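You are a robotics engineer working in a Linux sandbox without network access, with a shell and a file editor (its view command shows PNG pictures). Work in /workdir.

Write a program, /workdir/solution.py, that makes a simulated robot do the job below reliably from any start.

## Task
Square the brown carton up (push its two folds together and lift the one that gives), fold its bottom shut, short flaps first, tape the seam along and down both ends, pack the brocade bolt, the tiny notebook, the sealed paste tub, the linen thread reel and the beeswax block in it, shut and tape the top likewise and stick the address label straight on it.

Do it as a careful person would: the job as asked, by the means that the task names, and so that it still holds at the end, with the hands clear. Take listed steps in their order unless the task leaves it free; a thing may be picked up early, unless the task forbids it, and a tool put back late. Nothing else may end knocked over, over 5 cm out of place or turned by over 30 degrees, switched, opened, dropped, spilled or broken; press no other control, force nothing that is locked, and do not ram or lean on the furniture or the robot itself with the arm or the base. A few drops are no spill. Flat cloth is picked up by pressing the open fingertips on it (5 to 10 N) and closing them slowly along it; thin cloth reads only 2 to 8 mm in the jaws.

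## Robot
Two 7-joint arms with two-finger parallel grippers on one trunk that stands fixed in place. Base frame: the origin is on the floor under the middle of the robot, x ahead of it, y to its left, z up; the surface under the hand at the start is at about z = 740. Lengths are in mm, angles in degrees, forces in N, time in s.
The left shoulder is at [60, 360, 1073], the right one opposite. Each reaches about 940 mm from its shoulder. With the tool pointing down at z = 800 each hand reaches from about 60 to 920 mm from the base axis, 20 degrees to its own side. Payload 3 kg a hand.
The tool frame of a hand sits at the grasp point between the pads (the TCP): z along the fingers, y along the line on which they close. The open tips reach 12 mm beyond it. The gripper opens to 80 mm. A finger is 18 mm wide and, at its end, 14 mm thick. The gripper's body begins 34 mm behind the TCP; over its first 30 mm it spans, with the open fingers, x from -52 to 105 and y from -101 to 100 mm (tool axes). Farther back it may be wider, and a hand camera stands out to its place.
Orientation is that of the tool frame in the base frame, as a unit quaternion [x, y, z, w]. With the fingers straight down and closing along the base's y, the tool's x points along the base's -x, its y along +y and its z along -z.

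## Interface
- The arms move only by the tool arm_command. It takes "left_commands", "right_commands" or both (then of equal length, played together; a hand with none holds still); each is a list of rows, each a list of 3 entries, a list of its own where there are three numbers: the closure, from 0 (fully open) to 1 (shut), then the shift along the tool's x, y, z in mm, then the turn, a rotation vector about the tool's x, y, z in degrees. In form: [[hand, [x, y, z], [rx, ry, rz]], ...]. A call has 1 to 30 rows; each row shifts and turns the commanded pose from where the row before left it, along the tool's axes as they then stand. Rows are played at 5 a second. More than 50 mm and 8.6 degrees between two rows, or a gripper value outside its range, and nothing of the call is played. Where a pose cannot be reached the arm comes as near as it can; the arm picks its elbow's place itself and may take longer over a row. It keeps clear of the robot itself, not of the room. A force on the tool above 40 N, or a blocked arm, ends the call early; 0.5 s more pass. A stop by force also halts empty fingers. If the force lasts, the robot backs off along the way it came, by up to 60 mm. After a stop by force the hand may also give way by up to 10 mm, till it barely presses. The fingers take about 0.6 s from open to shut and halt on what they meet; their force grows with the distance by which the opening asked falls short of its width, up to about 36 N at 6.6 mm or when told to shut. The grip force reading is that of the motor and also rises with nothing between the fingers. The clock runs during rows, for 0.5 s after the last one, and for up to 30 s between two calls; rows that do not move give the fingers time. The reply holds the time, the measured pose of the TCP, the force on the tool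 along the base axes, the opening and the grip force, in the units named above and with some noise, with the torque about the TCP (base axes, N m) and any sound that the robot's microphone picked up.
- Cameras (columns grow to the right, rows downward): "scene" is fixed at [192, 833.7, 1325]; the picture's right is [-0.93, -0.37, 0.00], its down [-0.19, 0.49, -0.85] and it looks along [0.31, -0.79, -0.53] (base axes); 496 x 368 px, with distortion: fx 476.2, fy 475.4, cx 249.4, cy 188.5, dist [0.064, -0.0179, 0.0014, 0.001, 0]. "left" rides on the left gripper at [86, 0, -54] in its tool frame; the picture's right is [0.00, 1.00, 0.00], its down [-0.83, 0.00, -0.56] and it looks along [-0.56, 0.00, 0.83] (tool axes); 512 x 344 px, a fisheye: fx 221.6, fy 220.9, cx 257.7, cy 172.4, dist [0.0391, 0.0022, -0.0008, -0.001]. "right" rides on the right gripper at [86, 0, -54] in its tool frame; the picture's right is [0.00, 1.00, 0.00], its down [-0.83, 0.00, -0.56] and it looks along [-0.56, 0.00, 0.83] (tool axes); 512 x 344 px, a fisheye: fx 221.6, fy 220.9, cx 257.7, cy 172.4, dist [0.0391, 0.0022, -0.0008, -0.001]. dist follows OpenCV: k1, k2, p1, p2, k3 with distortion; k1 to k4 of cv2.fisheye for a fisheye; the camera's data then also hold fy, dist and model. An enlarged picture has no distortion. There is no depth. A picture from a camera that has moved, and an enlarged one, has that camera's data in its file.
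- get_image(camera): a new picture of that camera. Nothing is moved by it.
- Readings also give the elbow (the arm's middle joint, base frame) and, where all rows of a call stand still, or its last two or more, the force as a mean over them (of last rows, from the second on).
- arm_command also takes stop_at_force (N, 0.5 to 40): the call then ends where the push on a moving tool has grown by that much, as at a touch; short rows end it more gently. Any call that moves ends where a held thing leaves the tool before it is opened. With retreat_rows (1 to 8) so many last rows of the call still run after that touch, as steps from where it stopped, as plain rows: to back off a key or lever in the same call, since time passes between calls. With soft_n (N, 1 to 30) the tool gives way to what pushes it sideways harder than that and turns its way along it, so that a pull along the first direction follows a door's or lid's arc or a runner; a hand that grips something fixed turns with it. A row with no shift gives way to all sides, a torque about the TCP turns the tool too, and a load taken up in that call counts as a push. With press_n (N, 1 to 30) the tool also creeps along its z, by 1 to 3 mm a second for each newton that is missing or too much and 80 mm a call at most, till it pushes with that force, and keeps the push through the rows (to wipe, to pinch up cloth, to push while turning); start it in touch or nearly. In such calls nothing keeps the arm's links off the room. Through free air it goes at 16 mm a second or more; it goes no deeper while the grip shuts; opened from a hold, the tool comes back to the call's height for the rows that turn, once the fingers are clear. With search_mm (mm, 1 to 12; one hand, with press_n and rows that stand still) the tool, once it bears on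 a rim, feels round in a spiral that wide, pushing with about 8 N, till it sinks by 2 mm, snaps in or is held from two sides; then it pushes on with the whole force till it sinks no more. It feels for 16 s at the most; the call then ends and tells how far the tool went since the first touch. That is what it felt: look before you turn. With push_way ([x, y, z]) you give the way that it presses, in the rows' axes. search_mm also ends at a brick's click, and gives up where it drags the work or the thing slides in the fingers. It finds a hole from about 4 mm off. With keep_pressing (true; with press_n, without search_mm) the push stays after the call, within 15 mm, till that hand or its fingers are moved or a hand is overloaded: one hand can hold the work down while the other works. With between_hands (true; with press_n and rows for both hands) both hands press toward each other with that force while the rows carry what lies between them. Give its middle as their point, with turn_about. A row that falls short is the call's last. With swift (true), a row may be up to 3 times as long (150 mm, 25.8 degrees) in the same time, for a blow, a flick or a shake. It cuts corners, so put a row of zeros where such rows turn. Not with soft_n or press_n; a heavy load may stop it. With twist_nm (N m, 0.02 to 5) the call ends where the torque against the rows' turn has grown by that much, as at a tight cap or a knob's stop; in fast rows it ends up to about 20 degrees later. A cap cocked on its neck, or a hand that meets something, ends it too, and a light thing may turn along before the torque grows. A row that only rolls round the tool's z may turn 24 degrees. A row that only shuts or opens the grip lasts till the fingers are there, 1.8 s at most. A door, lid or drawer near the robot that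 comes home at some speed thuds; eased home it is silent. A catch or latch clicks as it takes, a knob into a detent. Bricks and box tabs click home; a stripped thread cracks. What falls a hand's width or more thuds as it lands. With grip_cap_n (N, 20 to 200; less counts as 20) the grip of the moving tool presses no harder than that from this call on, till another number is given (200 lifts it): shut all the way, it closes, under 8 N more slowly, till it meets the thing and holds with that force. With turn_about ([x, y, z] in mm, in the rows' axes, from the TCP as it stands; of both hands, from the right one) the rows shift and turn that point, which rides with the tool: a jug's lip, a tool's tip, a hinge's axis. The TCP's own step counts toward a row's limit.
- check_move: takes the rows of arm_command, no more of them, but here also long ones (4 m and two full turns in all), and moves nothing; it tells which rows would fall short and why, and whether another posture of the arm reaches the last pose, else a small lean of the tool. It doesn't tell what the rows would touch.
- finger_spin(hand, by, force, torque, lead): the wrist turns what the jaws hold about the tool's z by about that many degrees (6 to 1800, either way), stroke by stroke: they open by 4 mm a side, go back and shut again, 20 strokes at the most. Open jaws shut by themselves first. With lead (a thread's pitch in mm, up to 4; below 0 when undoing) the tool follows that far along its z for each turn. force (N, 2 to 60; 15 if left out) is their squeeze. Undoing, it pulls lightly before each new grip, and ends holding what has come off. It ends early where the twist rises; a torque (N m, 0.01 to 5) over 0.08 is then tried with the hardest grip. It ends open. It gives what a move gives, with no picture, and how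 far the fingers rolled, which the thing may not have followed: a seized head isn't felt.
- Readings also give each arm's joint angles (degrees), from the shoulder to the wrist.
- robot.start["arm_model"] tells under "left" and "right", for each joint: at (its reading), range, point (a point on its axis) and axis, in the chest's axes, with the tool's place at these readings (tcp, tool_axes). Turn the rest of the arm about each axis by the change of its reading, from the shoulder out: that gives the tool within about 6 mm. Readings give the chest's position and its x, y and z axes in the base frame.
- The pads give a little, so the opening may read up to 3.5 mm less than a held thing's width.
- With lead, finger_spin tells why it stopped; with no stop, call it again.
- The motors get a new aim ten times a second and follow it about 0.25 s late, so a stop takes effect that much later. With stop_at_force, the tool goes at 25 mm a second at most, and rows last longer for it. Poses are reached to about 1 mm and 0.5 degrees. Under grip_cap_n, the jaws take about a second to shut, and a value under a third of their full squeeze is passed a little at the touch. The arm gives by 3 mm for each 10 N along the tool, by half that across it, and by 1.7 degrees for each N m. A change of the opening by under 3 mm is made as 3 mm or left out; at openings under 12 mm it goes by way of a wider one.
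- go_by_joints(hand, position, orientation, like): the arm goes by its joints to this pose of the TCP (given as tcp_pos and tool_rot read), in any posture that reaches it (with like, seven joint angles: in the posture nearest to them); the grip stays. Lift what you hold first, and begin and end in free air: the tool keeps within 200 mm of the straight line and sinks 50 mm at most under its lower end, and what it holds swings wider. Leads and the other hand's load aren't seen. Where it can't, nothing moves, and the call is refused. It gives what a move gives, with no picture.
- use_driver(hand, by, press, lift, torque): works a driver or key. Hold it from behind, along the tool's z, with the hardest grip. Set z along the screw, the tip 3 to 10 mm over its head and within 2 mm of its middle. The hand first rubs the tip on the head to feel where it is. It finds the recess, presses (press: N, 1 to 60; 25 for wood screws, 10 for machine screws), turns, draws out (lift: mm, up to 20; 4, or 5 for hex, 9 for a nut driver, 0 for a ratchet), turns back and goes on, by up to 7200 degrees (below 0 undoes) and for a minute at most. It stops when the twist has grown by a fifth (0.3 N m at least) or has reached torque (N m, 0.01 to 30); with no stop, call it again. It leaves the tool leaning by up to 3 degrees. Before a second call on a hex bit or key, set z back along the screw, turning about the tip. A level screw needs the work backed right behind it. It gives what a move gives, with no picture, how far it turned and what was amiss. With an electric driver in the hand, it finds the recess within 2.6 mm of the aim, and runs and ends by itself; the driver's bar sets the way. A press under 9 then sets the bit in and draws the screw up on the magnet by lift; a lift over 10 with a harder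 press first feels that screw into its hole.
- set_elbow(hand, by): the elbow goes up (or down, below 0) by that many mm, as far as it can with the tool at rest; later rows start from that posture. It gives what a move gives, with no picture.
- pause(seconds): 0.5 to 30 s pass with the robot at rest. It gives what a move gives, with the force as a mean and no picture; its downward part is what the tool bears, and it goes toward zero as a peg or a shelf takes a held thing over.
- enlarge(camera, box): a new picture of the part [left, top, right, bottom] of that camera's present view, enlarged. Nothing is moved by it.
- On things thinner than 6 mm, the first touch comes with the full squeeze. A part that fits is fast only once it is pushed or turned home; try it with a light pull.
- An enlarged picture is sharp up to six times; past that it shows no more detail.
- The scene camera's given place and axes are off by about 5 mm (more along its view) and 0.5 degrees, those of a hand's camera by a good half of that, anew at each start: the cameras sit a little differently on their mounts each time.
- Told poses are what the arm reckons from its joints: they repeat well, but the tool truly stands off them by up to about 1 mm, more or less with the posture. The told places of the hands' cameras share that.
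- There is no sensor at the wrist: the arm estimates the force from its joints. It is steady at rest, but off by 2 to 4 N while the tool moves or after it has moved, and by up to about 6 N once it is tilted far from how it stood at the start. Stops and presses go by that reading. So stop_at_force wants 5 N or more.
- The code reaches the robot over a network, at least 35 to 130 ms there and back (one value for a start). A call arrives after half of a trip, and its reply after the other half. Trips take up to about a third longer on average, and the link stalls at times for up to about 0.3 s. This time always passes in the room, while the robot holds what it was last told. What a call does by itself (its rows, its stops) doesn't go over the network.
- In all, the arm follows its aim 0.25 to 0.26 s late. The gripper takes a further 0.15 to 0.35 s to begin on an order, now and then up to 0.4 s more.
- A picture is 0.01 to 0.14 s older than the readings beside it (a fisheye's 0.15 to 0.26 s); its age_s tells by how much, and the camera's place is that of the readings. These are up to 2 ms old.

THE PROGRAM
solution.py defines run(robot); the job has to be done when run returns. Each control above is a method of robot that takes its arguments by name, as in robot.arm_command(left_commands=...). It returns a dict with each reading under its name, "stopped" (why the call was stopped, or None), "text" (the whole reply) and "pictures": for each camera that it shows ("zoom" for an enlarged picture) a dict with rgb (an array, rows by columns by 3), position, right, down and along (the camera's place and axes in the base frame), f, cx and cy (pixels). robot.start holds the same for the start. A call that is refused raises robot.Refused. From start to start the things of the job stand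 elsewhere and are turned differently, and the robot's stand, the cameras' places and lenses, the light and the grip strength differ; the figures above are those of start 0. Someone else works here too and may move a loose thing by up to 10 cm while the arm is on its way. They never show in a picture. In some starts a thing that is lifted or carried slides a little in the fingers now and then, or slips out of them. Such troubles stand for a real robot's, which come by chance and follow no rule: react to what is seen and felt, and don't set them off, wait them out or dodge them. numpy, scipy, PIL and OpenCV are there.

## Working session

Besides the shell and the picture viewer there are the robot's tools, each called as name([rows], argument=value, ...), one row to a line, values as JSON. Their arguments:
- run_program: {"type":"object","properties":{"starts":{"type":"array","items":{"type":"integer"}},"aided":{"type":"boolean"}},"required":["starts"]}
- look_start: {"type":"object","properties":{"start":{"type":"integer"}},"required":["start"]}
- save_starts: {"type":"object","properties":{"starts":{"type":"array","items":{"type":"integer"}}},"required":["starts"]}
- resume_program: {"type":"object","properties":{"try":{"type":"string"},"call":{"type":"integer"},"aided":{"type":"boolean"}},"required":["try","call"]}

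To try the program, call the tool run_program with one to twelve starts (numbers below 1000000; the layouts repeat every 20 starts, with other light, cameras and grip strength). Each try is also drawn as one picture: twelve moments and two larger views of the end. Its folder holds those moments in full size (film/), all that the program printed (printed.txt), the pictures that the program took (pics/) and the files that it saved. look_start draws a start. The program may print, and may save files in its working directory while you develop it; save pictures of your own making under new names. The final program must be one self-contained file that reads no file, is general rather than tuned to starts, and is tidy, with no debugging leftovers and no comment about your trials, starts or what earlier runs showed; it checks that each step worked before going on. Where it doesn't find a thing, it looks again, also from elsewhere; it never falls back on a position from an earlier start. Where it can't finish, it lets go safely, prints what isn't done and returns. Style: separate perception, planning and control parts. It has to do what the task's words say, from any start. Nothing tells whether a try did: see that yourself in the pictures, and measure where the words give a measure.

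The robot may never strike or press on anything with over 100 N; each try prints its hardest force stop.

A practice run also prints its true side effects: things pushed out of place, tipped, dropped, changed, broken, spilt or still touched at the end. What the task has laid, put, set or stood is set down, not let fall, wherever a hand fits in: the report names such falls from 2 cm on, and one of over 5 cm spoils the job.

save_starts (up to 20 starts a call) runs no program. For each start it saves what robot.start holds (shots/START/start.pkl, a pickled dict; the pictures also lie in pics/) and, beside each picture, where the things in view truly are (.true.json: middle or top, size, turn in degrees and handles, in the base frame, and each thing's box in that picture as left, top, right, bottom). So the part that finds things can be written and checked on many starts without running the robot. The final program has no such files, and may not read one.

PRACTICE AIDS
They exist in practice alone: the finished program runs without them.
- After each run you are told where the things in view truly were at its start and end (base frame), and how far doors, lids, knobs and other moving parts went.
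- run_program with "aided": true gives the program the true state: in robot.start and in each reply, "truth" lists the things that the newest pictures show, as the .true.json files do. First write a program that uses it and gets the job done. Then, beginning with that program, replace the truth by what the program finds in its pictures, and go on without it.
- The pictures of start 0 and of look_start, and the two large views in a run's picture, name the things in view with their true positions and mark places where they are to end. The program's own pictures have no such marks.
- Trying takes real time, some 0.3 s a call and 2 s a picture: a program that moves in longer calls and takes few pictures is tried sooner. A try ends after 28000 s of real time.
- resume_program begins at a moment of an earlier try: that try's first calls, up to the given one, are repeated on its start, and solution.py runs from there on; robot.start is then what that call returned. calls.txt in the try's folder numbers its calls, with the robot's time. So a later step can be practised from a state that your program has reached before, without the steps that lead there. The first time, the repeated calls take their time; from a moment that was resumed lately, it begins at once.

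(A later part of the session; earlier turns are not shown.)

```bash
cd /workdir; cat src/e_poses.py; cat src/a_geometry.py
```

```text
# =============================================================================
# Planning: the hand poses of each step
#
# A "site" is a frame on the table under the carton's middle, with x along the
# seam (away from the robot). `side` is +1 for the left hand, -1 for the right.
# =============================================================================

HANDS = {"left": 1, "right": -1}
TIP = (0, 0, 12)                        # the fingers' end in the tool frame
FRONT_TIP, BACK_TIP = (9, 0, 12), (-9, 0, 12)       # its edges toward the camera and away from it
CAMERA = vec(86, 0, -54)
CAMERA_TILT = 34.1

RIM, LID = 49.5, 52.0                   # its walls' edge and its shut flaps' face, above its middle
OUTER_LENGTH, OUTER_WIDTH = HALF_LENGTH + BOARD, HALF_WIDTH + BOARD


def down(bearing):
    """Fingers straight down, the camera standing out toward this bearing."""
    return rz(bearing) @ np.diag([1.0, -1.0, -1.0])


def both(hand_pose, *steps):
    """Ways for the two hands from hand_pose(side, *step)."""
    return {hand: [hand_pose(side, *step) for step in steps] for hand, side in HANDS.items()}


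def looking(target, distance, direction, bearing, above=12):
    """The pose whose camera sees the target along `direction`, `above` degrees over the picture's middle."""
    rotation = axes(direction, x=(cosd(bearing), sind(bearing), 0)) @ ry(CAMERA_TILT - above)
    return pose(target - unit(direction) * distance - rotation @ CAMERA, rotation)


def survey_pose(side, x=400):
    return pose((x, side * 215, 1190), ry(6) @ down(180))


def trimming_poses(side, target):
    """Views from three sides, which tell a camera's own offsets from the carton's place."""
    return [looking(target, 310, (forward, -side * inward, -1), side * bearing)
            for forward, inward, bearing in ((0.45, 0.2, 169), (0.15, 0.2, 90), (-0.1, 0.1, 17))]


def viewing_goods(board):
    return looking(board[:3, 3], 340, (0.3, 0, -1), 180, 12)


def watching(side, target, bearing=55):
    """A view of the carton for the left hand from this bearing, for the right from the opposite one."""
    bearing += 0 if side > 0 else 180
    eye = vec(target[0] + 275 * cosd(bearing), target[1] + 275 * sind(bearing), TABLE_Z + 430)
    return looking(target, norm(target - eye), target - eye, bearing)


# Squaring up. `flat` lies under the front wall's middle, with x toward the fold that lifts.

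def lifting_fold(angle):
    return vec(HALF_LENGTH + 2 * HALF_WIDTH * cosd(angle) + BOARD * sind(angle), 0,
               BOARD + 2 * HALF_WIDTH * sind(angle) - BOARD * cosd(angle))


def on_low_fold(flat, push, height=1.5):
    """The shut left fingers against the fold that stays down, backing the carton."""
    return put(flat, (-HALF_LENGTH + push, 0, height + 3), down(180), (-9, 0, 9))


def off_rising_wall(flat, angle):
    """The same, but giving way to the end wall once that has risen as far as the hand."""
    corner = vec(43, 0, 54.5)
    shift = ry(-max(0, angle - 49)) @ corner - corner
    return on_low_fold(flat, shift[0], 1.5 + shift[2])


def on_lifting_fold(flat, angle, push, height=2.5):
    """The shut right fingers against the fold that lifts, pushing toward the other one."""
    fold = lifting_fold(angle)
    point = fold - push * unit(fold + vec(HALF_LENGTH, 0, 0)) + vec(0, 0, height)
    return put(flat, point, ry(-3) @ down(0), (-9, 0, 9))


def over_lifting_fold(flat, angle, push, height):
    """The open right hand with one finger behind the lifted fold and the other on the upper wall."""
    point = (lifting_fold(angle)[0] - push, 0, 2 * BOARD + 2 * HALF_WIDTH * sind(angle) + height)
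    return put(flat, point, ry(12) @ down(-90), (0, -40, -5))


# Rolling the carton a quarter turn between the two hands. The frames have x toward the robot's right.

@dataclass(frozen=True)
class Roll:
    half: float         # from the carton's middle to the walls that are squeezed
    heights: tuple      # of its middle, before and after
    lift: float
    grip: tuple         # y and z of the fingers from its middle, before the roll
    twist: float        # of the hands about the squeeze, before the roll

    def carton(self, start, end, share, lift=0.0):
        height = self.heights[0] + (self.heights[1] - self.heights[0]) * share + lift
        return blend(start, end, share) @ pose((0, 0, height), rx(-90 * share))

    def hand(self, side, carton, push, rise=0.0):
        rotation = rx(self.twist) @ ry(-75 * side) @ down(0 if side > 0 else 180)
        return raised(put(carton, (-side * (self.half - push), *self.grip), rotation, FRONT_TIP), rise)

    def beside(self, side, frame):
        """A hand half way between pointing down and squeezing, well clear of the carton."""
        return put(frame, (-side * (self.half + 120), 0, 310), ry(-45 * side) @ down(-90))


STAND_UP = Roll(OUTER_LENGTH, (OUTER_WIDTH, BOTTOM_UP - 1), 75, (-20, 47), 35)
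TIP_OVER = Roll(OUTER_WIDTH, (BOTTOM_UP + 0.5, ON_END), 65, (-45, 20), 40)
SET_UPRIGHT = Roll(OUTER_WIDTH, (ON_END, UPRIGHT + 2), 60, (-28, 45), 80)


def crosswise(site):
    return site @ turned(rz(-90))


def on_standing_flap(site, height):
    """The right hand on the long flap at -y of the carton that stands bottom up."""
    return put(site, (0, -HALF_WIDTH - BOARD / 2, BOTTOM_UP + RIM + 58 + height), down(0))


# Folding. Heights count from the walls' upper edge, or from the shut flaps' face.

def at_short_flap(side, site, middle, x, height):
    """The open left hand at the far end, the right at the near end; the inner finger does the work."""
    return put(site, (side * x, side * 12, middle + RIM + height), down(90 * side), TIP)


def at_long_flap(side, site, middle, y, height, back=0):
    return put(site, (0, side * y, middle + RIM + height), rx(-20 * side) @ down(90 * side), (-9, 0, 12 - back))


def at_long_flap_edge(side, site, middle, angle, push):
    """The fingers' backs against the free edge of a long flap that stands `angle` outward."""
    return at_long_flap(side, site, middle, HALF_WIDTH + 76 * sind(angle) - push, 1.5 + 76 * cosd(angle), 12)


def spreading(side, site, angle, radius=56, rise=0):
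    """The shut fingers on the inner face of a top flap that stands `angle` outward."""
    point = (0, side * (HALF_WIDTH + radius * sind(angle)), UPRIGHT + LONG_HINGE - 0.5 + radius * cosd(angle) + rise)
    lean = np.interp(angle, (60, 160), (12, 26))
    return put(site, point, rx(-lean * side) @ down(90 * side), (np.interp(angle, (90, 110), (9, -9)), 0, 12))


FOLDING_ARC = ((85, 62), (62, 54), (52, 48), (44, 34), (40, 13))


def astride(site, middle, height, y=40):
    """The open left hand across the seam at the near end, its left finger at `y`."""
    return put(site, (-75, y, middle + LID + height), down(180), (0, 40, 12))


def on_right_flap(site, middle, y, height):
    return put(site, (80, -y, middle + LID + height), rx(25) @ down(0), (0, -12, 12))


def beside_seam(site, middle, height):
    """The left hand on the left flap, leaning out of the gun's way."""
    return put(site, (0, 58, middle + LID + height), rx(-40) @ down(90), FRONT_TIP)


# Taping.

GUN_GRIP = pose((-36, -18, 12), down(180))      # the right hand in the gun's frame
ROLLER = vec(141, -50.5, 0)
FAR_PITCH, NEAR_PITCH, CUT_PITCHES = 25, -60, (-52, -47, -43, -40, -37)
TAIL = 56                                       # how far the tape is to reach down each end


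def taping(site, middle, x, height, pitch, y=0):
    """The gun's frame, its roller's middle at x and `height`, its handle leaning `pitch` toward +x."""
    rotation = np.column_stack([(-sind(pitch), 0, -cosd(pitch)), (cosd(pitch), 0, -sind(pitch)), (0, -1, 0)])
    return put(site, (x, y, middle + LID + height), rotation, ROLLER)


def viewing_gun(gun):
    return looking(apply(gun, (-25, -45, 10)), 300, (0.25, 0, -1), yaw_of(gun) + 180, 14)


# The label: taken by the corner that stands off its feeder, and laid on the right flap.

LABEL_ON_GUN = pose((-10, -153.7, LABEL_Z - GUN_Z))
LABEL_PINCH = vec(-41, -32.5, 0)
LABEL_ON_LID = pose((0, -HALF_WIDTH / 2, UPRIGHT + LID))


def on_label(label, slope, height=0, back=0, roll=0):
    """The right hand at the label's corner, pointing along its y and `slope` downward."""
    rotation = ry(-roll) @ axes((0, cosd(slope), -sind(slope)), y=(0, 0, 1))
    return put(label, LABEL_PINCH + (0, 0, height), rotation, (0, 0, 6 + back))


def pressing_label(label, x, y, height):
    return put(label, (x, y, height), rx(-12) @ down(90), FRONT_TIP)


# Packing. The hand fits into the carton only lengthwise; crosswise it stays above the rim.

@dataclass(frozen=True)
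class Stowage:
    good: Good
    release: np.ndarray     # the left hand in the site's frame
    depth: float            # of the fingertips below the good's top
    turns: tuple            # the turns of the grip about the good that will do
    offset: float = 0.0     # of the grip from the good's middle
    tilt: float = 0.0

    def grips(self, frame):
        """Each pose of the hand on the good at `frame`, with the good's width between the fingers."""
        grip = pose((self.offset, 0, self.good.size[2] / 2 + TIP[2] - self.depth), ry(self.tilt) @ down(180))
        return [(frame @ turned(rz(turn)) @ grip, self.good.size[0 if turn % 180 == 90 else 1])
                for turn in self.turns]


FLOOR = 6.5
OVER_RIM = UPRIGHT + LONG_HINGE - 0.5 - 34      # TCP height at which the hand's body meets the rim
ALL_ROUND = tuple(range(0, 360, 30))
STOWAGES = (Stowage(BOLT, pose((48, -17, OVER_RIM + 3), down(180)), 11, (0, 180), offset=56, tilt=17),
            Stowage(NOTEBOOK, pose((8, -16, OVER_RIM + 2), down(180)), 9, (0, 180)),
            Stowage(TUB, pose((0, 44, FLOOR + 37), rx(15) @ down(90)), 14, ALL_ROUND, tilt=15),
            Stowage(WAX, pose((8, -16, OVER_RIM + 4), down(180)), 12, (0, 90, 180, 270)),
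            Stowage(REEL, pose((0, 44, FLOOR + 75), down(90)), 14, ALL_ROUND))


"""Square up a flat carton, tape its bottom, pack five goods, tape its top and label it.

The file has four parts:
  geometry    vectors, rotations and poses (4 x 4 matrices; mm and degrees)
  perception  shape models of the things, fitted to the edges in the hand cameras' pictures
  planning    where the carton is to stand, and the hand poses of each step
  control     arm motions, and the steps of the job with their checks
"""
import math
from dataclasses import dataclass, field, replace
from functools import lru_cache, partial

import cv2
import numpy as np
from scipy.ndimage import median_filter, minimum_filter1d
from scipy.spatial.transform import Rotation

# =============================================================================
# Geometry
# =============================================================================


def vec(*values):
    return np.array(values, float)


def norm(v):
    return float(np.linalg.norm(v))


def unit(v):
    v = np.asarray(v, float)
    return v / (np.linalg.norm(v, axis=-1, keepdims=True) + 1e-12)


def sind(angle):
    return math.sin(math.radians(angle))


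def cosd(angle):
    return math.cos(math.radians(angle))


def wrap(angle, middle=0.0, period=360.0):
    """The equivalent angle that is nearest to `middle`."""
    return (angle - middle + period / 2) % period - period / 2 + middle


def rx(angle):
    c, s = cosd(angle), sind(angle)
    return np.array([[1, 0, 0], [0, c, -s], [0, s, c]])


def ry(angle):
    c, s = cosd(angle), sind(angle)
    return np.array([[c, 0, s], [0, 1, 0], [-s, 0, c]])


def rz(angle):
    c, s = cosd(angle), sind(angle)
    return np.array([[c, -s, 0], [s, c, 0], [0, 0, 1]])


def from_rotvec(degrees):
    return Rotation.from_rotvec(np.radians(degrees)).as_matrix()


def to_rotvec(rotation):
    return np.degrees(Rotation.from_matrix(rotation).as_rotvec())


def axes(z, x=None, y=None):
    """The rotation with this z axis, and with its x (or y) axis as near as can be to the given one."""
    z = unit(z)
    if x is None:
        x = np.cross(y, z)
    x = unit(np.asarray(x, float) - z * np.dot(x, z))
    return np.column_stack([x, np.cross(z, x), z])


def pose(position=(0, 0, 0), rotation=None):
    matrix = np.eye(4)
    matrix[:3, 3] = position
    if rotation is not None:
        matrix[:3, :3] = rotation
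    return matrix


def turned(rotation):
    return pose(rotation=rotation)


def inverse(matrix):
    back = matrix[:3, :3].T
    return pose(-back @ matrix[:3, 3], back)


def apply(matrix, points):
    return np.asarray(points, float) @ matrix[:3, :3].T + matrix[:3, 3]


def raised(matrix, height):
    return pose((0, 0, height)) @ matrix


def yaw_of(matrix):
    return math.degrees(math.atan2(matrix[1, 0], matrix[0, 0]))


def put(frame, position, rotation, point=(0, 0, 0)):
    """The pose that has its own `point` at `position` and this rotation, both given in `frame`."""
    return frame @ pose(np.asarray(position, float) - rotation @ np.asarray(point, float), rotation)


def blend(first, second, share):
    turn = to_rotvec(first[:3, :3].T @ second[:3, :3])
    return pose(first[:3, 3] + (second[:3, 3] - first[:3, 3]) * share,
                first[:3, :3] @ from_rotvec(turn * share))


def gap(first, second):
    """Distance and angle between two poses."""
    return norm(second[:3, 3] - first[:3, 3]), norm(to_rotvec(first[:3, :3].T @ second[:3, :3]))


class Trouble(Exception):
    """A step did not go as it should."""


def require(condition, complaint):
    if not condition:
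        raise Trouble(complaint)
```

```bash
cd /workdir; cat src/h_job.py
```

```text
# =============================================================================
# Control: the steps of the job
# =============================================================================

TRIES = 3
CARRY_Z = 1010.0


class Job:
    """Each step begins with a look, acts, and raises Trouble unless it sees or feels that it worked."""

    def __init__(self, robot):
        self.arms = Arms(robot)
        self.eyes = Eyes(self.arms)
        self.room = self.site = self.label = None
        self.goods = {}                     # where each good was last seen
        self.guesses, self.seen = [], None  # what the carton may be like now, and what it was seen to be
        self.holds_gun = False

    def steps(self):
        return [("find the things", self.survey),
                ("square the carton up", self.square),
                ("stand it bottom up", self.stand_up),
                ("turn it lengthwise", self.turn_onto_site),
                ("fold its bottom shut", self.fold),
                ("tape its bottom", self.tape),
                ("tip it onto its end", partial(self.turn_over, TIP_OVER, BOTTOM_UP, ON_END)),
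                ("set it upright", partial(self.turn_over, SET_UPRIGHT, ON_END, UPRIGHT)),
                ("spread its top flaps", self.spread),
                *[(f"pack the {stow.good.name}", partial(self.pack, stow)) for stow in STOWAGES],
                ("fold its top shut", self.fold),
                ("tape its top", self.tape),
                ("stick the label on", self.stick_label)]

    def attempt(self, name, step):
        for _ in range(TRIES):
            try:
                step()
                return True
            except Trouble as trouble:
                print(f"Trouble while trying to {name}: {trouble}")
                self.withdraw()
        return False

    def withdraw(self):
        """Let go, and bring both hands back the way their fingers point, and up."""
        arms = self.arms
        for hand in HANDS:
            try:
                if hand == "right" and self.holds_gun:
                    self.return_gun()
                if arms.opening(hand) > arms.asked[hand] + 1:
                    arms.jaws(hand, min(OPEN, arms.opening(hand) + 10), 3)
                back = arms.aim[hand] @ pose((0, 0, -35))
                arms.move(speed=25, rest=1, **{hand: [back, raised(back, max(0, SAFE_Z - back[2, 3]))]})
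            except Trouble as trouble:
                print(f"Trouble while withdrawing the {hand} hand: {trouble}")

    # Keeping track of the carton.

    def expect(self, *guesses):
        """Say what the carton may be like once the hands have been at it, the intended state first."""
        self.guesses, self.seen = list(guesses), None

    def sight_carton(self, *hands):
        """The carton as these hands' cameras show it from where they are, or None."""
        carton, found = follow_carton(self.eyes.look(*hands), self.guesses, self.eyes.hands())
        self.seen = carton if found.support > 0.55 and found.count > 40 else None
        if self.seen:
            self.guesses = [carton]
        return self.seen

    def watch(self, bearing=55):
        self.arms.travel(**both(watching, (self.guesses[0].middle, bearing)))
        self.arms.true_up()

    def carton(self):
        """The carton as it is now, looked at from several sides if need be."""
        for bearing in (55, 90, 125):
            if not self.seen:
                self.watch(bearing)
                self.sight_carton(*HANDS)
        require(self.seen, "the carton is not to be seen in a known state")
        return self.seen

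    # The steps.

    def survey(self):
        arms, eyes = self.arms, self.eyes
        shots = []
        for x in (400, 520, 300):
            arms.travel(opening=OPEN, **both(survey_pose, (x,)))
            shots += [eyes.shoot(hand) for hand in HANDS]
            views = eyes.views(shots)
            flat, board, gun = find_flat_carton(views), find_goods_board(views), find_gun(views)
            if not any(thing is None for thing in (flat, board, gun)):
                break
        else:
            raise Trouble("the carton, the goods' board or the tape gun is not to be seen")
        middle = Carton(LYING, flat.values).middle
        aside = {"left": viewing_goods(board), "right": viewing_gun(gun)}
        near = {}
        for hand, other in (("left", "right"), ("right", "left")):
            for view in trimming_poses(HANDS[hand], middle):
                arms.travel(height=980, **{hand: view, other: aside[other]})
                shots.append(eyes.shoot(hand))
            near[other] = eyes.shoot(other)
        eyes.trims = {}
        eyes.trims, flat = trim_cameras(eyes.views(shots), [hand for hand, _ in shots], flat.values)
        require(flat.support > 0.6, "the views of the flat carton do not agree")
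        views = eyes.views(shots + list(near.values()))
        goods_view, gun_view = eyes.views([near["left"], near["right"]])
        self.room = Room(find_table(views), find_goods_board(views), find_gun([gun_view]))
        require(not any(thing is None for thing in vars(self.room).values()), "the table's layout is not clear")
        self.label = self.room.gun @ LABEL_ON_GUN
        self.goods = find_goods([goods_view], self.room.goods_board)
        self.site = choose_site(self.room, self.goods)
        self.seen = Carton(LYING, vec(*flat.values, 0, 0, 0, 0))
        self.guesses = [self.seen]

    def square(self):
        arms = self.arms
        carton = self.carton()
        if carton.shear < 10:
            for _ in range(TRIES):
                flat = carton.site
                arms.travel(height=950, opening=0, left=on_low_fold(flat, -15, 130),
                            right=on_lifting_fold(flat, carton.shear, -15, 130))
                carton = self.sight_carton(*HANDS) or self.carton()
                if gap(flat, carton.site)[0] < 15:
                    break
            self.expect(carton.bent([SHEAR], 13, 2, 60))
            self.part_walls(carton.site, carton.shear)
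            angle = 13
        else:
            angle = carton.shear
            arms.travel(opening={"left": 0, "right": OPEN}, left=raised(off_rising_wall(carton.site, angle), 150),
                        right=over_lifting_fold(carton.site, angle, -8, 150))
        self.expect(carton.bent([SHEAR], 83, 2, 110))
        self.raise_wall(carton.site, angle)
        require(self.carton().shear > 65, "the carton fell flat again")

    def part_walls(self, flat, angle):
        """Push the two folds together and lift the one that gives, till the walls stay apart."""
        arms = self.arms
        arms.move(left=[on_low_fold(flat, -8, 4), on_low_fold(flat, -3)], rest=1,
                  right=[on_lifting_fold(flat, angle, -8, 5), on_lifting_fold(flat, angle, -3)])
        steps = ((2, 2.5), (5.5, 2.5), (5.5, 11), (11, 11), (16, 7), (20, 5), (26, 4), (32, 4), (38, 4))
        arms.move(speed=8, left=[on_low_fold(flat, push) for _, push in steps],
                  right=[on_lifting_fold(flat, max(angle, step), push) for step, push in steps])
        arms.move(left=on_low_fold(flat, 0),
                  right=[on_lifting_fold(flat, *step) for step in ((28, 2), (18, 0), (12, -8))])

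    def raise_wall(self, flat, angle):
        """Carry the lifted fold up and well past square, and hold it there: the card springs back."""
        arms = self.arms

        def holding(at):
            return over_lifting_fold(flat, at, 2, np.interp(at, (40, 60), (3, -1)))

        arms.move(opening={"right": OPEN}, left=off_rising_wall(flat, angle),
                  right=[over_lifting_fold(flat, angle, -8, height) for height in (70, 3)])
        angles = [angle, *np.arange(5 * (angle // 5) + 10, 101, 5)]
        arms.move(left=[off_rising_wall(flat, at) for at in angles], right=[holding(at) for at in angles])
        away = pose(flat[:3, 0] * -25 + (0, 0, 25)) @ arms.aim["left"]
        arms.move(left=[away, put(flat, (-330, 0, 250), down(180))])
        arms.move(right=[holding(at) for at in range(105, 131, 5)], rest=30)
        arms.move(speed=25, right=[holding(at) for at in range(125, 89, -5)]
                  + [pose(flat[:3, 0] * out + (0, 0, up)) @ holding(90) for out, up in ((30, 8), (60, 60))])

    def roll(self, roll, start, end):
        """Squeeze the carton between the hands, lift it, roll it a quarter turn and set it down."""
        arms = self.arms

        def hands(*steps):
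            return both(roll.hand, *[(roll.carton(start, end, share, lift), push, rise)
                                     for share, lift, push, rise in steps])

        arms.travel(opening=30, rest=0, **both(roll.beside, (start,)))
        arms.move(rest=1, **hands((0, 0, -50, 100), (0, 0, -28, 0)))
        arms.move(speed=10, rest=2, **hands((0, 0, 4, 0)))
        lift = roll.lift
        arms.move(speed=30, turn=7, **hands((0, lift / 2, 4, 0), (0.3, lift, 4, 0), (0.7, 0.9 * lift, 4, 0), (1, 20, 4, 0)))
        arms.move(speed=20, rest=1, **hands((1, 0, 4, 0)))
        away = hands((1, 0, -15, 0), (1, 0, -50, 20), (1, 0, -70, 130))
        arms.move(**{hand: away[hand] + [roll.beside(side, end)] for hand, side in HANDS.items()})

    def stand_up(self):
        carton = self.carton()
        if carton.stance == LYING:
            stand = choose_stand(self.room, self.site)
            self.expect(carton.moved(stand, BOTTOM_UP).bent([SHEAR], carton.shear, 60, 100),
                        carton.bent([SHEAR], carton.shear, 40, 110))
            grip_height = STAND_UP.heights[0] + STAND_UP.grip[1]
            self.roll(STAND_UP, carton.site @ pose((grip_height * cosd(carton.shear) / sind(carton.shear), 0, 0)), stand)
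        require(self.carton().stance == BOTTOM_UP, "the carton does not stand")

    def off_site(self, carton):
        distance, angle = gap(carton.site, self.site)
        return distance > 18 or angle > 6

    def turn_onto_site(self):
        """Take the carton by a standing flap, and turn it so that its seam runs away from the robot."""
        arms = self.arms
        carton = self.carton()
        if self.off_site(carton):
            start = carton.site
            arms.travel(opening={"right": 40}, right=[on_standing_flap(start, 60), on_standing_flap(start, 0)])
            self.expect(carton.moved(self.site).bent([SHEAR], carton.shear, 60, 100), carton)
            require(arms.jaws("right", 0) > 0.8, "the fingers missed the flap")
            arms.move(turn=7, rest=1, right=[on_standing_flap(blend(start, self.site, share), 12)
                                             for share in np.linspace(0, 1, 7)] + [on_standing_flap(self.site, 0)])
            arms.jaws("right", 30)
            arms.move(right=on_standing_flap(self.site, 60))
        require(not self.off_site(self.carton()), "the carton is not on its site")

    def fold(self):
        if self.carton().flaps(LONG_FLAPS).max() < 15:
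            self.fold_short_flaps()
        self.crease_long_flaps()

    def fold_short_flaps(self):
        """Bend both short flaps in, far past level, so that they stay down."""
        arms = self.arms
        carton = self.carton()
        hands = partial(both, lambda side, x, height: at_short_flap(side, carton.site, carton.stance, x, height))
        wide = 180 - 55 * sind(min(0, carton.flaps(SHORT_FLAPS).min()))
        self.expect(carton.bent(SHORT_FLAPS, 90, -10, 110).bent([SHEAR], 90, 80, 100))
        arms.travel(opening=OPEN, rest=0, **hands((wide, 130), (wide, 52)))
        arms.move(speed=12, **hands((165, 52), (135, 48), (119, 35), (119, -36), (137, -36)))
        arms.call("pause", seconds=5)
        arms.move(**hands((119, -20), (119, 110)))
        require(self.carton().flaps(SHORT_FLAPS).min() > 65, "a short flap stands up again")

    def crease_long_flaps(self):
        """Bend both long flaps in at once, raising them first if they are spread. They spring half way back."""
        arms = self.arms
        carton = self.carton()
        hands = partial(both, lambda side, *step: at_long_flap(side, carton.site, carton.stance, *step))
        edges = partial(both, lambda side, *step: at_long_flap_edge(side, carton.site, carton.stance, *step))
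        outward = min(90, -carton.flaps(LONG_FLAPS).min())
        self.expect(carton.bent(LONG_FLAPS, 50 if outward < 20 else 25, -95, 90))
        if outward < 20:
            arms.travel(opening=OPEN, rest=0, **hands((125, 130), (100 + max(0, outward), 58)))
        else:
            arms.travel(opening=OPEN, rest=0, **edges((outward, -20)))
            arms.move(speed=12, **edges((outward, -1), *[(angle, 0) for angle in np.linspace(outward, 0, 10)[1:]]))
        arms.move(speed=12, **hands((62, 56), (52, 50), (44, 36), (42, 15), (42, 3)))
        arms.call("pause", seconds=4)
        arms.move(speed=25, **hands((42, 60), (110, 130)))
        require(self.carton().flaps(LONG_FLAPS).min() > 10, "a long flap did not take its fold")

    def hold_shut(self, carton):
        """Press both long flaps down with the left hand; if they stand steeply, the right folds one first."""
        arms, site, middle = self.arms, carton.site, carton.stance
        if carton.flaps(LONG_FLAPS).min() < 42:
            arms.travel(opening={"left": OPEN, "right": 0}, rest=0,
                        left=astride(site, middle, 150, 200), right=on_right_flap(site, middle, 110, 130))
            arms.move(speed=14, right=[on_right_flap(site, middle, *step) for step in (*FOLDING_ARC, (40, -3))])
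            arms.move(speed=14, rest=1, left=[astride(site, middle, height, y) for y, height in (*FOLDING_ARC, (40, -8))])
            arms.move(right=[on_right_flap(site, middle, *step) for step in ((42, 40), (130, 130))])
        else:
            arms.travel(opening=OPEN, rest=0, left=astride(site, middle, 70), right=watching(-1, carton.middle, 110))
            arms.move(speed=14, rest=1, left=astride(site, middle, -8))
        require(8 < arms.force("left")[2] < 36, "the flaps do not lie as they should under the left hand")

    def take_gun(self):
        arms = self.arms
        for _ in range(TRIES):
            arms.travel(opening={"right": 60}, right=viewing_gun(self.room.gun))
            gun = find_gun(self.eyes.look("right"))
            require(gun is not None, "the tape gun is not to be seen")
            moved, self.room.gun = gap(gun, self.room.gun)[0], gun
            if moved < 15:
                break
        grip = gun @ GUN_GRIP
        arms.move(right=[raised(grip, 70), raised(grip, 35)])
        require(arms.move(right=grip, options={"stop_at_force": 12}), "the fingers met something beside the gun's handle")
        require(20 < arms.jaws("right", 0, grip_cap_n=200) < 24, "the fingers missed the gun's handle")
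        self.holds_gun = True

    def return_gun(self):
        arms, grip = self.arms, self.room.gun @ GUN_GRIP
        here = arms.aim["right"]
        arms.move(right=[raised(here, max(0, 1100 - here[2, 3])), raised(grip, 250), raised(grip, 25)])
        arms.move(speed=12, rest=1, right=raised(grip, 1))
        self.holds_gun = False
        arms.jaws("right", 55, 2)
        arms.move(right=raised(grip, 120))

    def lay_tape(self, site, middle):
        """One strip: up the far end, along the seam and down the near end, where the blade cuts it."""
        arms = self.arms

        def gun(*steps):
            return [taping(site, middle, *step) @ GUN_GRIP for step in steps]

        def check(where):
            require(20 < arms.opening("right") < 25, f"the gun has shifted in the fingers {where}")
            sounds = arms.heard()
            require("rip" in sounds and "snap" not in sounds, f"no tape ran off the roll {where}")

        arms.move(right=[raised(arms.aim["right"], 200)] + gun((130, 100, 20, -200), (155, 25, FAR_PITCH), (135, -TAIL, FAR_PITCH)))
        arms.heard()
        arms.move(speed=8, rest=1, right=gun((117, -TAIL, FAR_PITCH)))
        arms.move(speed=10, right=gun((117, -10, FAR_PITCH)))
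        arms.move(speed=8, turn=5, right=gun((117, 4, FAR_PITCH), (116, 15, FAR_PITCH), (106, 15, 0)))
        arms.move(speed=8, turn=4, rest=1, right=gun((105, 8, 0), (80, 8, 0)))
        check("at the far end")
        arms.move(left=[astride(site, middle, 60), pose(site[:3, 1] * 60) @ beside_seam(site, middle, 70),
                        beside_seam(site, middle, 10)])
        arms.move(speed=8, rest=1, left=beside_seam(site, middle, -9))
        arms.move(speed=15, rest=1, right=gun((50, 9, -15), (-110, 9, -15)))
        check("along the seam")
        arms.move(speed=10, turn=7, right=gun((-116, 17, -20), (-122, 17, NEAR_PITCH), (-130, 8, NEAR_PITCH), (-130, -4, NEAR_PITCH)))
        arms.move(speed=6, rest=1, right=gun((-117, -6, NEAR_PITCH)))
        arms.move(speed=8, rest=1, right=gun((-117, -TAIL - 2, NEAR_PITCH)))
        check("at the near end")
        for pitch in CUT_PITCHES:
            arms.move(speed=6, rest=1, right=gun((-117, -TAIL - 2, pitch)))
            if "snap" in arms.heard():
                break
        arms.move(speed=8, right=gun((-140, -TAIL - 2, pitch)))
        arms.move(right=gun((-145, 50, -20), (0, 100, 0, -250)))

    def tape(self):
        carton = self.carton()
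        self.expect(carton.bent(LONG_FLAPS, SHUT, 0, 90))
        self.hold_shut(carton)
        self.take_gun()
        self.lay_tape(carton.site, carton.stance)
        self.arms.move(left=pose((0, 30, 100)) @ self.arms.aim["left"])
        self.return_gun()
        require(self.carton().flaps(LONG_FLAPS).min() > 82, "the tape does not hold the flaps down")

    def turn_over(self, roll, before, after):
        carton = self.carton()
        if carton.stance == before:
            rolled = carton.moved(self.site, after)
            if after == UPRIGHT:
                rolled = rolled.bent([SHEAR], 180 - carton.shear).bent(LONG_FLAPS + SHORT_FLAPS, 0, -30, 30)
            self.expect(rolled, carton)
            self.roll(roll, crosswise(carton.site), crosswise(self.site))
        require(self.carton().stance == after, "the carton did not roll over")

    def spread(self):
        """Bend the long top flaps out and down, so that they stay out of the hand's way."""
        arms = self.arms
        carton = self.carton()
        hands = partial(both, lambda side, *step: spreading(side, carton.site, *step))
        inward = max(0, carton.flaps(LONG_FLAPS).max()) + 12
        self.expect(carton.bent(LONG_FLAPS, -90, -120, 20))
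        arms.travel(opening=0, rest=0, **hands((-inward, 56, 70), (-inward,)))
        arms.move(speed=13, **hands(*[(angle,) for angle in range(0, 151, 10)]))
        arms.call("pause", seconds=4)
        arms.move(speed=25, **hands((120,), (90,), (90, 56, 120)))
        require(self.carton().flaps(LONG_FLAPS).max() < -70, "a long flap stands up again")

    def reach_for(self, stow, site):
        """Bring the left hand over a good, looking till it stays put. Gives the grip and its width."""
        arms, good = self.arms, stow.good
        for _ in range(TRIES + 1):
            frame = self.goods.pop(good.name, None)
            if frame is None:
                arms.travel(height=CARRY_Z, left=viewing_goods(self.room.goods_board))
                frame = find_good(self.eyes.look("left"), good, self.room.goods_board[:2, 3], (280, 280), self.goods.values())
                if frame is None:
                    continue
            grip, width, _ = choose_grip(stow, frame, site)
            arms.travel(height=CARRY_Z, opening=min(OPEN, width + 26), left=raised(grip, 90))
            found = find_good(self.eyes.look("left"), good, frame[:2, 3], (170, 170), self.goods.values())
            if found is not None:
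                self.goods[good.name] = found
                if norm(found[:2, 3] - frame[:2, 3]) < 12:
                    return min(stow.grips(found), key=lambda option: gap(option[0], grip)[1])
        raise Trouble(f"the {good.name} is not to be seen")

    def pack(self, stow):
        arms, site = self.arms, self.carton().site
        grip, width = self.reach_for(stow, site)
        arms.move(left=raised(grip, 25))
        require(arms.move(left=grip, options={"stop_at_force": 10}), "the fingers met something on their way down")
        require(abs(arms.jaws("left", 0, grip_cap_n=20) - width + 1) < 5, "the fingers missed it")
        del self.goods[stow.good.name]
        release = site @ stow.release
        arms.travel(height=CARRY_Z, rest=0, left=raised(release, 30))
        arms.move(speed=10, rest=1, left=release)
        require(arms.opening("left") > width - 8, "it slipped out of the fingers")
        arms.jaws("left", width + 7, 3)
        arms.move(left=raised(release, CARRY_Z - release[2, 3]))
        self.expect(*self.guesses)
        self.sight_carton("right")

    def stick_label(self):
        arms = self.arms
        carton = self.carton()
        arms.travel(opening={"left": 0, "right": 30}, right=viewing_gun(self.label @ inverse(LABEL_ON_GUN)))
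        label = find_label(self.eyes.look("right"), self.label)
        require(label is not None, "the label is not to be seen")
        self.label = label
        arms.travel(height=960, rest=0, right=[on_label(label, 27, 50, 50), on_label(label, 27, 0, 30)])
        arms.move(speed=10, rest=1, right=on_label(label, 27))
        arms.jaws("right", 0)
        arms.move(speed=6, right=[on_label(label @ pose((0, y, 0)), slope, height)
                                  for slope, y, height in ((27, 0, 4), (24, 0, 10), (24, 2, 20), (22, 5, 32), (18, 5, 50), (10, 0, 90))])
        place = carton.site @ LABEL_ON_LID
        self.expect(carton)
        arms.move(rest=3, opening={"left": 0}, left=pressing_label(place, 30, 190, 150),
                  right=[on_label(label, 5, 170), on_label(place, 5, 90, 0, 15), on_label(place, 5, 45, 0, 15)])
        arms.move(speed=6, turn=4, rest=2, right=[on_label(place, 5, 22, 0, 15), on_label(place, 5, 18)])
        arms.move(left=[pressing_label(place, 25, 17, height) for height in (60, 20)])
        arms.move(speed=6, rest=2, left=pressing_label(place, 25, 17, -3))
        arms.move(opening=14, rest=3, right=on_label(place, 5, 22))
        arms.move(speed=6, right=on_label(place @ pose((0, -40, 0)), 5, 22))
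        arms.move(right=on_label(place @ pose((0, -150, 0)), 5, 80))
        for x, y in ((-30, 17), (-30, -22), (30, -22)):
            here = arms.aim["left"]
            arms.move(speed=25, left=[raised(here, 20), pressing_label(place, x, y, 17)])
            arms.move(speed=8, rest=1, left=pressing_label(place, x, y, -3))
        place = self.carton().site @ LABEL_ON_LID
        label = find_label(self.eyes.look(*HANDS), place)
        require(label is not None, "the label is not on the carton")


def run(robot):
    job = Job(robot)
    steps = job.steps()
    for i, (name, step) in enumerate(steps):
        if not job.attempt(name, step):
            print("Not done: " + ", ".join(name for name, _ in steps[i:]) + ".")
            return
    print("The carton is packed, taped and labelled.")
```

```bash
cd /workdir; cat src/b_fitting.py
```

```text
# =============================================================================
# Perception: pictures, solid shapes, and fitting the one to the other
# =============================================================================

TABLE_Z = 740.0
TABLE_GREEN = vec(0.98, 1.11, 0.91)     # the table top's colour at unit brightness


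class View:
    """A picture together with the camera that took it."""

    def __init__(self, picture, trim=None, gains=None):
        given = np.column_stack([picture["right"], picture["down"], picture["along"]])
        self.told = pose(picture["position"], Rotation.from_matrix(given).as_matrix())
        self.pose = self.told if trim is None else self.told @ trim
        self.focal = vec(picture["f"], picture.get("fy", picture["f"]))
        self.centre = vec(picture["cx"], picture["cy"])
        self.fisheye = picture["dist"] if picture.get("model") == "fisheye" else None
        self.rgb = np.asarray(picture["rgb"], np.float32)
        if gains is not None:
            self.rgb = self.rgb * np.float32(gains)
        self.smooth = cv2.GaussianBlur(self.rgb, (0, 0), 0.6)

    def project(self, points, camera=None):
        local = apply(inverse(self.pose if camera is None else camera), points)
        if self.fisheye is None:
            return local[..., :2] / np.maximum(local[..., 2:], 1.0) * self.focal + self.centre
        radius = np.hypot(local[..., 0], local[..., 1]) + 1e-9
        angle = np.arctan2(radius, local[..., 2])
        k, square = self.fisheye, angle * angle
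        bent = angle * (1 + square * (k[0] + square * (k[1] + square * (k[2] + square * k[3]))))
        return local[..., :2] * (bent / radius)[..., None] * self.focal + self.centre

    def shows(self, pixels):
        """Whether these pixels lie in the picture and clear of the camera's own hand."""
        rows, columns = self.rgb.shape[:2]
        u, v = pixels[..., 0], pixels[..., 1]
        inside = (u > 3) & (u < columns - 4) & (v > 3) & (v < rows - 4)
        if self.fisheye is None:
            return inside
        a, b = np.moveaxis((pixels - self.centre) / self.focal, -1, 0)
        return inside & (b < 0.26) & (np.hypot(a, b) < 1.1)

    def colours(self, pixels):
        """Colours at an array of pixels with two leading dimensions."""
        return cv2.remap(self.smooth, np.float32(pixels), None, cv2.INTER_LINEAR,
                         borderMode=cv2.BORDER_REPLICATE)


def brownness(rgb):
    """About 0.02 on the table, 0.15 on the boards and 0.22 on the carton, in light and in shade."""
    return (rgb[..., 0] - rgb[..., 2]) / (rgb.sum(-1) + 12)


def greenness(rgb):
    return (rgb[..., 1] - rgb[..., 0]) / (rgb.sum(-1) + 12)


def likeness(rgb, green, brown, green_spread, brown_spread):
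    """From 0 to 1: how near the colours are to this greenness and brownness."""
    return np.exp(-((greenness(rgb) - green) / green_spread) ** 2 - ((brownness(rgb) - brown) / brown_spread) ** 2)


def step_strength(before, after):
    """How strongly two colours differ, whatever the light; hue counts more than brightness."""
    change = (after - before) / ((after + before).mean(-1, keepdims=True) / 2 + 25)
    bright = change.mean(-1, keepdims=True)
    return np.sqrt(bright[..., 0] ** 2 + 3 * ((change - bright) ** 2).sum(-1))


class Prism:
    """A convex solid: a counter-clockwise outline, drawn out along z."""

    def __init__(self, outline, bottom, top, spacing=8.0):
        outline = np.asarray(outline, float)
        side = np.roll(outline, -1, 0) - outline
        outward = unit(np.column_stack([side[:, 1], -side[:, 0]]))
        count = len(outline)
        self.normals = np.vstack([np.column_stack([outward, np.zeros(count)]), [[0, 0, -1], [0, 0, 1]]])
        self.offsets = np.concatenate([(outward * outline).sum(1), [-bottom, top]])
        points, tangents, faces = [], [], []
        for i in range(count):
            here, there = outline[i], outline[(i + 1) % count]
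            for start, end, pair in ((vec(*here, bottom), vec(*there, bottom), (i, count)),
                                     (vec(*here, top), vec(*there, top), (i, count + 1)),
                                     (vec(*here, bottom), vec(*here, top), (i, (i - 1) % count))):
                length = norm(end - start)
                steps = round(length / spacing) if length < 4 else max(1, round(length / spacing))
                for k in range(steps):
                    points.append(start + (end - start) * (k + 0.5) / steps)
                    tangents.append((end - start) / length)
                    faces.append(pair)
        self.points, self.tangents, self.faces = np.array(points), np.array(tangents), np.array(faces)
        self.sharp = (self.normals[self.faces[:, 0]] * self.normals[self.faces[:, 1]]).sum(1) < 0.6

    def edges_seen(self, eye):
        """Which edge points lie on the outline or on a sharp edge that faces the eye."""
        front = (self.normals @ eye > self.offsets)[self.faces]
        return (front[:, 0] != front[:, 1]) | (front[:, 0] & self.sharp)

    def cast(self, eye, rays):
        """Distance to the solid along each ray (inf for a miss) and the normal met there."""
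        slope = rays @ self.normals.T
        reach = (self.offsets - self.normals @ eye) / np.where(np.abs(slope) < 1e-9, 1e-9, slope)
        enter = np.where(slope < -1e-9, reach, -np.inf)
        leave = np.where(slope < -1e-9, np.inf, reach).min(1)
        first = enter.max(1)
        return np.where((first < leave) & (first > 0), first, np.inf), self.normals[enter.argmax(1)]


@lru_cache(maxsize=None)
def block(x0, x1, y0, y1, z0, z1, spacing=8.0):
    return Prism([(x0, y0), (x1, y0), (x1, y1), (x0, y1)], z0, z1, spacing)


@lru_cache(maxsize=None)
def drum(radius, z0, z1, spacing=8.0):
    angles = np.linspace(0, 2 * np.pi, 32, endpoint=False)
    return Prism(np.column_stack([np.cos(angles), np.sin(angles)]) * radius * 1.003, z0, z1, spacing)


def cast(parts, eye, targets):
    """Distance and surface normal where the rays from the eye to the targets first meet a part."""
    rays = unit(targets - eye)
    nearest, normal = np.full(len(rays), np.inf), np.zeros_like(rays)
    for shape, frame in parts:
        distance, local = shape.cast(apply(inverse(frame), eye), rays @ frame[:3, :3])
        nearer = distance < nearest
        nearest[nearer], normal[nearer] = distance[nearer], local[nearer] @ frame[:3, :3].T
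    return nearest, normal


class Edges:
    """The points on a model's edges that a view should show. A model is a list of (shape, frame)."""

    def __init__(self, view, parts, hiding=()):
        self.view = view
        eye = view.pose[:3, 3]
        seen = [shape.edges_seen(apply(inverse(frame), eye)) for shape, frame in parts]
        self.part = np.concatenate([np.full(mask.sum(), i) for i, mask in enumerate(seen)])
        self.local = np.vstack([shape.points[mask] for (shape, _), mask in zip(parts, seen)])
        tangent = np.vstack([shape.tangents[mask] @ frame[:3, :3].T
                             for (shape, frame), mask in zip(parts, seen)])
        points = self.points(parts)
        distance = np.linalg.norm(points - eye, axis=1)
        across = np.cross(tangent, unit(points - eye))
        steep = np.linalg.norm(across, axis=1) > 0.25
        across = unit(across) * (distance / view.focal[0])[:, None]
        probes = np.vstack([points + across * pixels for pixels in (-3, -0.3, 0.3, 3)])
        depth, normal = cast(parts, eye, probes)
        depth, normal = depth.reshape(4, -1), normal.reshape(4, -1, 3)
        hit = np.isfinite(depth)
        depth = np.minimum(depth, 1e4)

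        def differ(i, j, step):
            return ((normal[i] * normal[j]).sum(1) < 0.9) | (np.abs(depth[i] - depth[j]) > step)

        outer = (hit[0] == hit[1]) & (hit[2] == hit[3]) & (hit[1] != hit[2])
        inner = hit.all(0) & differ(1, 2, 8) & differ(0, 3, 40)
        unhidden = np.minimum(depth[1], depth[2]) > distance - 3
        if hiding:
            unhidden &= cast(hiding, eye, points)[0] > distance - 3
        pixels = view.project(points)
        keep = (outer | inner) & steep & unhidden & view.shows(pixels)
        across = np.where(hit[2][:, None], -across, across)
        along = unit(view.project(points + tangent) - pixels)
        sideways = np.column_stack([-along[:, 1], along[:, 0]])
        sideways *= np.sign(((view.project(points + across) - pixels) * sideways).sum(1))[:, None]
        self.part, self.local, self.outer = self.part[keep], self.local[keep], outer[keep]
        self.outward = sideways[keep]

    def points(self, parts):
        frames = np.array([frame for _, frame in parts])[self.part]
        return np.einsum("nij,nj->ni", frames[:, :3, :3], self.local) + frames[:, :3, 3]

    def search(self, pixels, reach, brown=False):
        """Offset (px, outward) and strength of the picture's nearest clear edge at each point."""
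        if not len(pixels):
            return np.zeros(0), np.zeros(0)
        steps = np.arange(-reach - 1.5, reach + 1.6, 0.5)
        line = pixels[:, None] + self.outward[:, None] * steps[:, None]
        along = self.outward[:, None, ::-1] * vec(-1, 1)
        colour = sum(self.view.colours(line + along * k) for k in (-1.5, 0, 1.5)) / 3
        strength = step_strength(colour[:, :-4], colour[:, 4:])
        if brown:
            fall = brownness(colour[:, :-4]) - brownness(colour[:, 4:])
            strength = np.where(self.outer[:, None], strength * np.clip(0.3 + fall / 0.06, 0, 1), strength)
        low, mid, high = strength[:, :-2], strength[:, 1:-1], strength[:, 2:]
        offset = steps[3:-3]
        merit = np.where((mid >= low) & (mid > high), np.minimum(mid, 0.6) ** 0.7, 0)
        merit = merit * np.exp(-0.7 * (offset / reach) ** 2)
        best = np.arange(len(pixels)), merit.argmax(1)
        bend = np.minimum(low[best] - 2 * mid[best] + high[best], -1e-6)
        fine = np.clip(0.25 * (low[best] - high[best]) / bend, -0.25, 0.25)
        return offset[best[1]] + fine, np.where(merit[best] > 0, mid[best], 0)


@dataclass
class Fit:
    values: np.ndarray
    support: float      # share of the model's outline that the pictures bear out
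    count: int          # number of outline points in view


def fit(views, model, start, spread, reaches=(7, 5, 3, 2, 2), hiding=(), brown=False, cameras=None):
    """Move the model's values from `start` until its edges lie on those of the pictures.

    `model(values)` gives the parts, `spread` says how far each value is expected to be off, and
    `cameras(values)`, if given, yields a camera pose for each view, so that those are fitted too.
    """
    start, spread = np.asarray(start, float), np.asarray(spread, float)
    values, free = start.copy(), np.flatnonzero(spread > 0)
    support, count = 0.0, 0

    def pixels_of(edges, trial):
        parts = model(trial)
        poses = cameras(trial) if cameras else [None] * len(edges)
        return [e.view.project(e.points(parts), camera) for e, camera in zip(edges, poses)]

    for reach in reaches:
        parts = model(values)
        edges = [Edges(view, parts, hiding) for view in views]
        pixels = pixels_of(edges, values)
        found = [e.search(p, reach, brown) for e, p in zip(edges, pixels)]
        offset, strength = (np.concatenate(column) for column in zip(*found))
        outer = np.concatenate([e.outer for e in edges])
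        if outer.sum() < 8:
            return Fit(values, 0.0, int(outer.sum()))
        outward, flat = np.vstack([e.outward for e in edges]), np.vstack(pixels)
        slopes = np.zeros((len(offset), len(free)))
        for column, i in enumerate(free):
            trial = values.copy()
            trial[i] += 0.05
            slopes[:, column] = ((np.vstack(pixels_of(edges, trial)) - flat) * outward).sum(1) / 0.05
        trust = np.clip((strength - 0.03) / 0.15, 0, 1) * np.where(outer, 1.0, 0.35)
        stiffness, step = 4.0 / spread[free] ** 2, np.zeros(len(free))
        for scale in np.geomspace(reach, max(0.5, reach / 4), 6):
            weight = trust / (1 + ((offset - slopes @ step) / scale) ** 2) ** 2
            step = np.linalg.solve(slopes.T @ (slopes * weight[:, None]) + np.diag(stiffness),
                                   slopes.T @ (weight * offset) + stiffness * (start - values)[free])
        values[free] += step
        borne_out = (np.abs(offset - slopes @ step) < 1.0) & (strength > 0.08)
        support, count = float(borne_out[outer].mean()), int(outer.sum())
    return Fit(values, support, count)


class TopView:
    """A level plane seen straight from above, each cell from the view that shows it best."""

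    def __init__(self, views, height, middle=(650, 0), reach=(480, 720), cell=3.0):
        self.cell, self.corner = cell, vec(*middle[:2]) - reach
        x, y = np.meshgrid(*(self.corner[i] + np.arange(0, 2 * reach[i], cell) for i in (0, 1)), indexing="ij")
        self.points = np.stack([x, y, np.full_like(x, height)], -1)
        self.rgb, best = np.zeros(self.points.shape, np.float32), np.zeros(x.shape)
        for view in views:
            pixels = view.project(self.points)
            away = view.pose[:3, 3] - self.points
            detail = view.shows(pixels) * away[..., 2] * view.focal[0] ** 2 / np.linalg.norm(away, axis=-1) ** 3
            better = detail > best
            self.rgb[better], best[better] = view.colours(pixels)[better], detail[better]
        self.seen = best > 0

    def value_at(self, layer, points):
        index = np.rint((np.asarray(points)[..., :2] - self.corner) / self.cell).astype(int)
        return layer[np.clip(index[..., 0], 0, layer.shape[0] - 1), np.clip(index[..., 1], 0, layer.shape[1] - 1)]

    def morph(self, layer, operation, radius):
        size = 2 * round(radius / self.cell) + 1
        return cv2.morphologyEx(np.float32(layer), operation, cv2.getStructuringElement(cv2.MORPH_ELLIPSE, (size, size)))

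    def edge_directions(self):
        """The clearness of the edge at each cell, times the cosine and sine of twice its direction."""
        light = cv2.GaussianBlur(self.rgb.mean(-1), (0, 0), 2)[..., None] + 25
        whole = cv2.erode(np.uint8(self.seen), np.ones((3, 3), np.uint8))[..., None]
        dx, dy = (2 * np.gradient(self.rgb, axis=i) / light * whole for i in (0, 1))
        dx, dy = (2 * d - 1.5 * d.mean(-1, keepdims=True) for d in (dx, dy))
        cosine, sine = (dx * dx - dy * dy).sum(-1), 2 * (dx * dy).sum(-1)
        scale = np.hypot(cosine, sine) + 0.01
        return np.float32(cosine / scale), np.float32(sine / scale)

    def scan(self, feature, outline, radius, yaws, band=9.0, count=1):
        """The (x, y, yaw, score) at which a shape fits best, from 0 to about 1.

        Half of the score is for `feature` being higher inside the outline than around it, half for
        edges along it. `outline(x, y)` is the signed distance from the shape, within `radius` of its origin.
        """
        cells = math.ceil((radius + band) / self.cell)
        x, y = np.mgrid[-cells:cells + 1, -cells:cells + 1] * self.cell
        seen = np.float32(self.seen)
        known = np.float32(feature) * seen
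        cosine, sine = self.edge_directions()

        def correlate(layer, kernel):
            return cv2.filter2D(layer, -1, np.float32(kernel), borderType=cv2.BORDER_CONSTANT)

        def mean(region):
            share = correlate(seen, region / region.sum())
            return np.where(share > 0.6, correlate(known, region / region.sum()) / np.maximum(share, 0.6), np.nan)

        scores = []
        for yaw in yaws:
            distance = outline(x * cosd(yaw) + y * sind(yaw), y * cosd(yaw) - x * sind(yaw))
            contrast = mean((distance < 0) & (distance > -2 * band)) - mean((distance > 0) & (distance < band))
            rim = np.clip(1 - np.abs(distance) / (1.2 * self.cell), 0, 1)
            twice = 2 * np.arctan2(*np.gradient(distance)[::-1])
            edges = (correlate(cosine, rim * np.cos(twice)) + correlate(sine, rim * np.sin(twice))) / rim.sum()
            scores.append((contrast + edges) / 2)
        scores = np.nan_to_num(np.array(scores), nan=-1.0)
        best, found = scores.max(0), []
        for _ in range(count):
            i, j = np.unravel_index(best.argmax(), best.shape)
            found.append((*self.points[i, j, :2], yaws[scores[:, i, j].argmax()], float(best[i, j])))
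            best[np.linalg.norm(self.points - self.points[i, j], axis=-1) < min(radius, 40)] = -1.0
        return found


def oblong(half_x, half_y, x0=0.0, y0=0.0):
    return lambda x, y: np.maximum(np.abs(x - x0) - half_x, np.abs(y - y0) - half_y)


def disc(radius, x0=0.0, y0=0.0):
    return lambda x, y: np.hypot(x - x0, y - y0) - radius


def colour_gains(view):
    """Factors for red, green and blue that give the table its usual colour and a brightness of 100."""
    top = TopView([view], TABLE_Z, cell=6.0)
    colours = top.rgb[top.seen]
    green = greenness(colours)
    table = np.median(colours[green > np.percentile(green, 92) - 0.025], 0)
    return 100 * TABLE_GREEN / table
```

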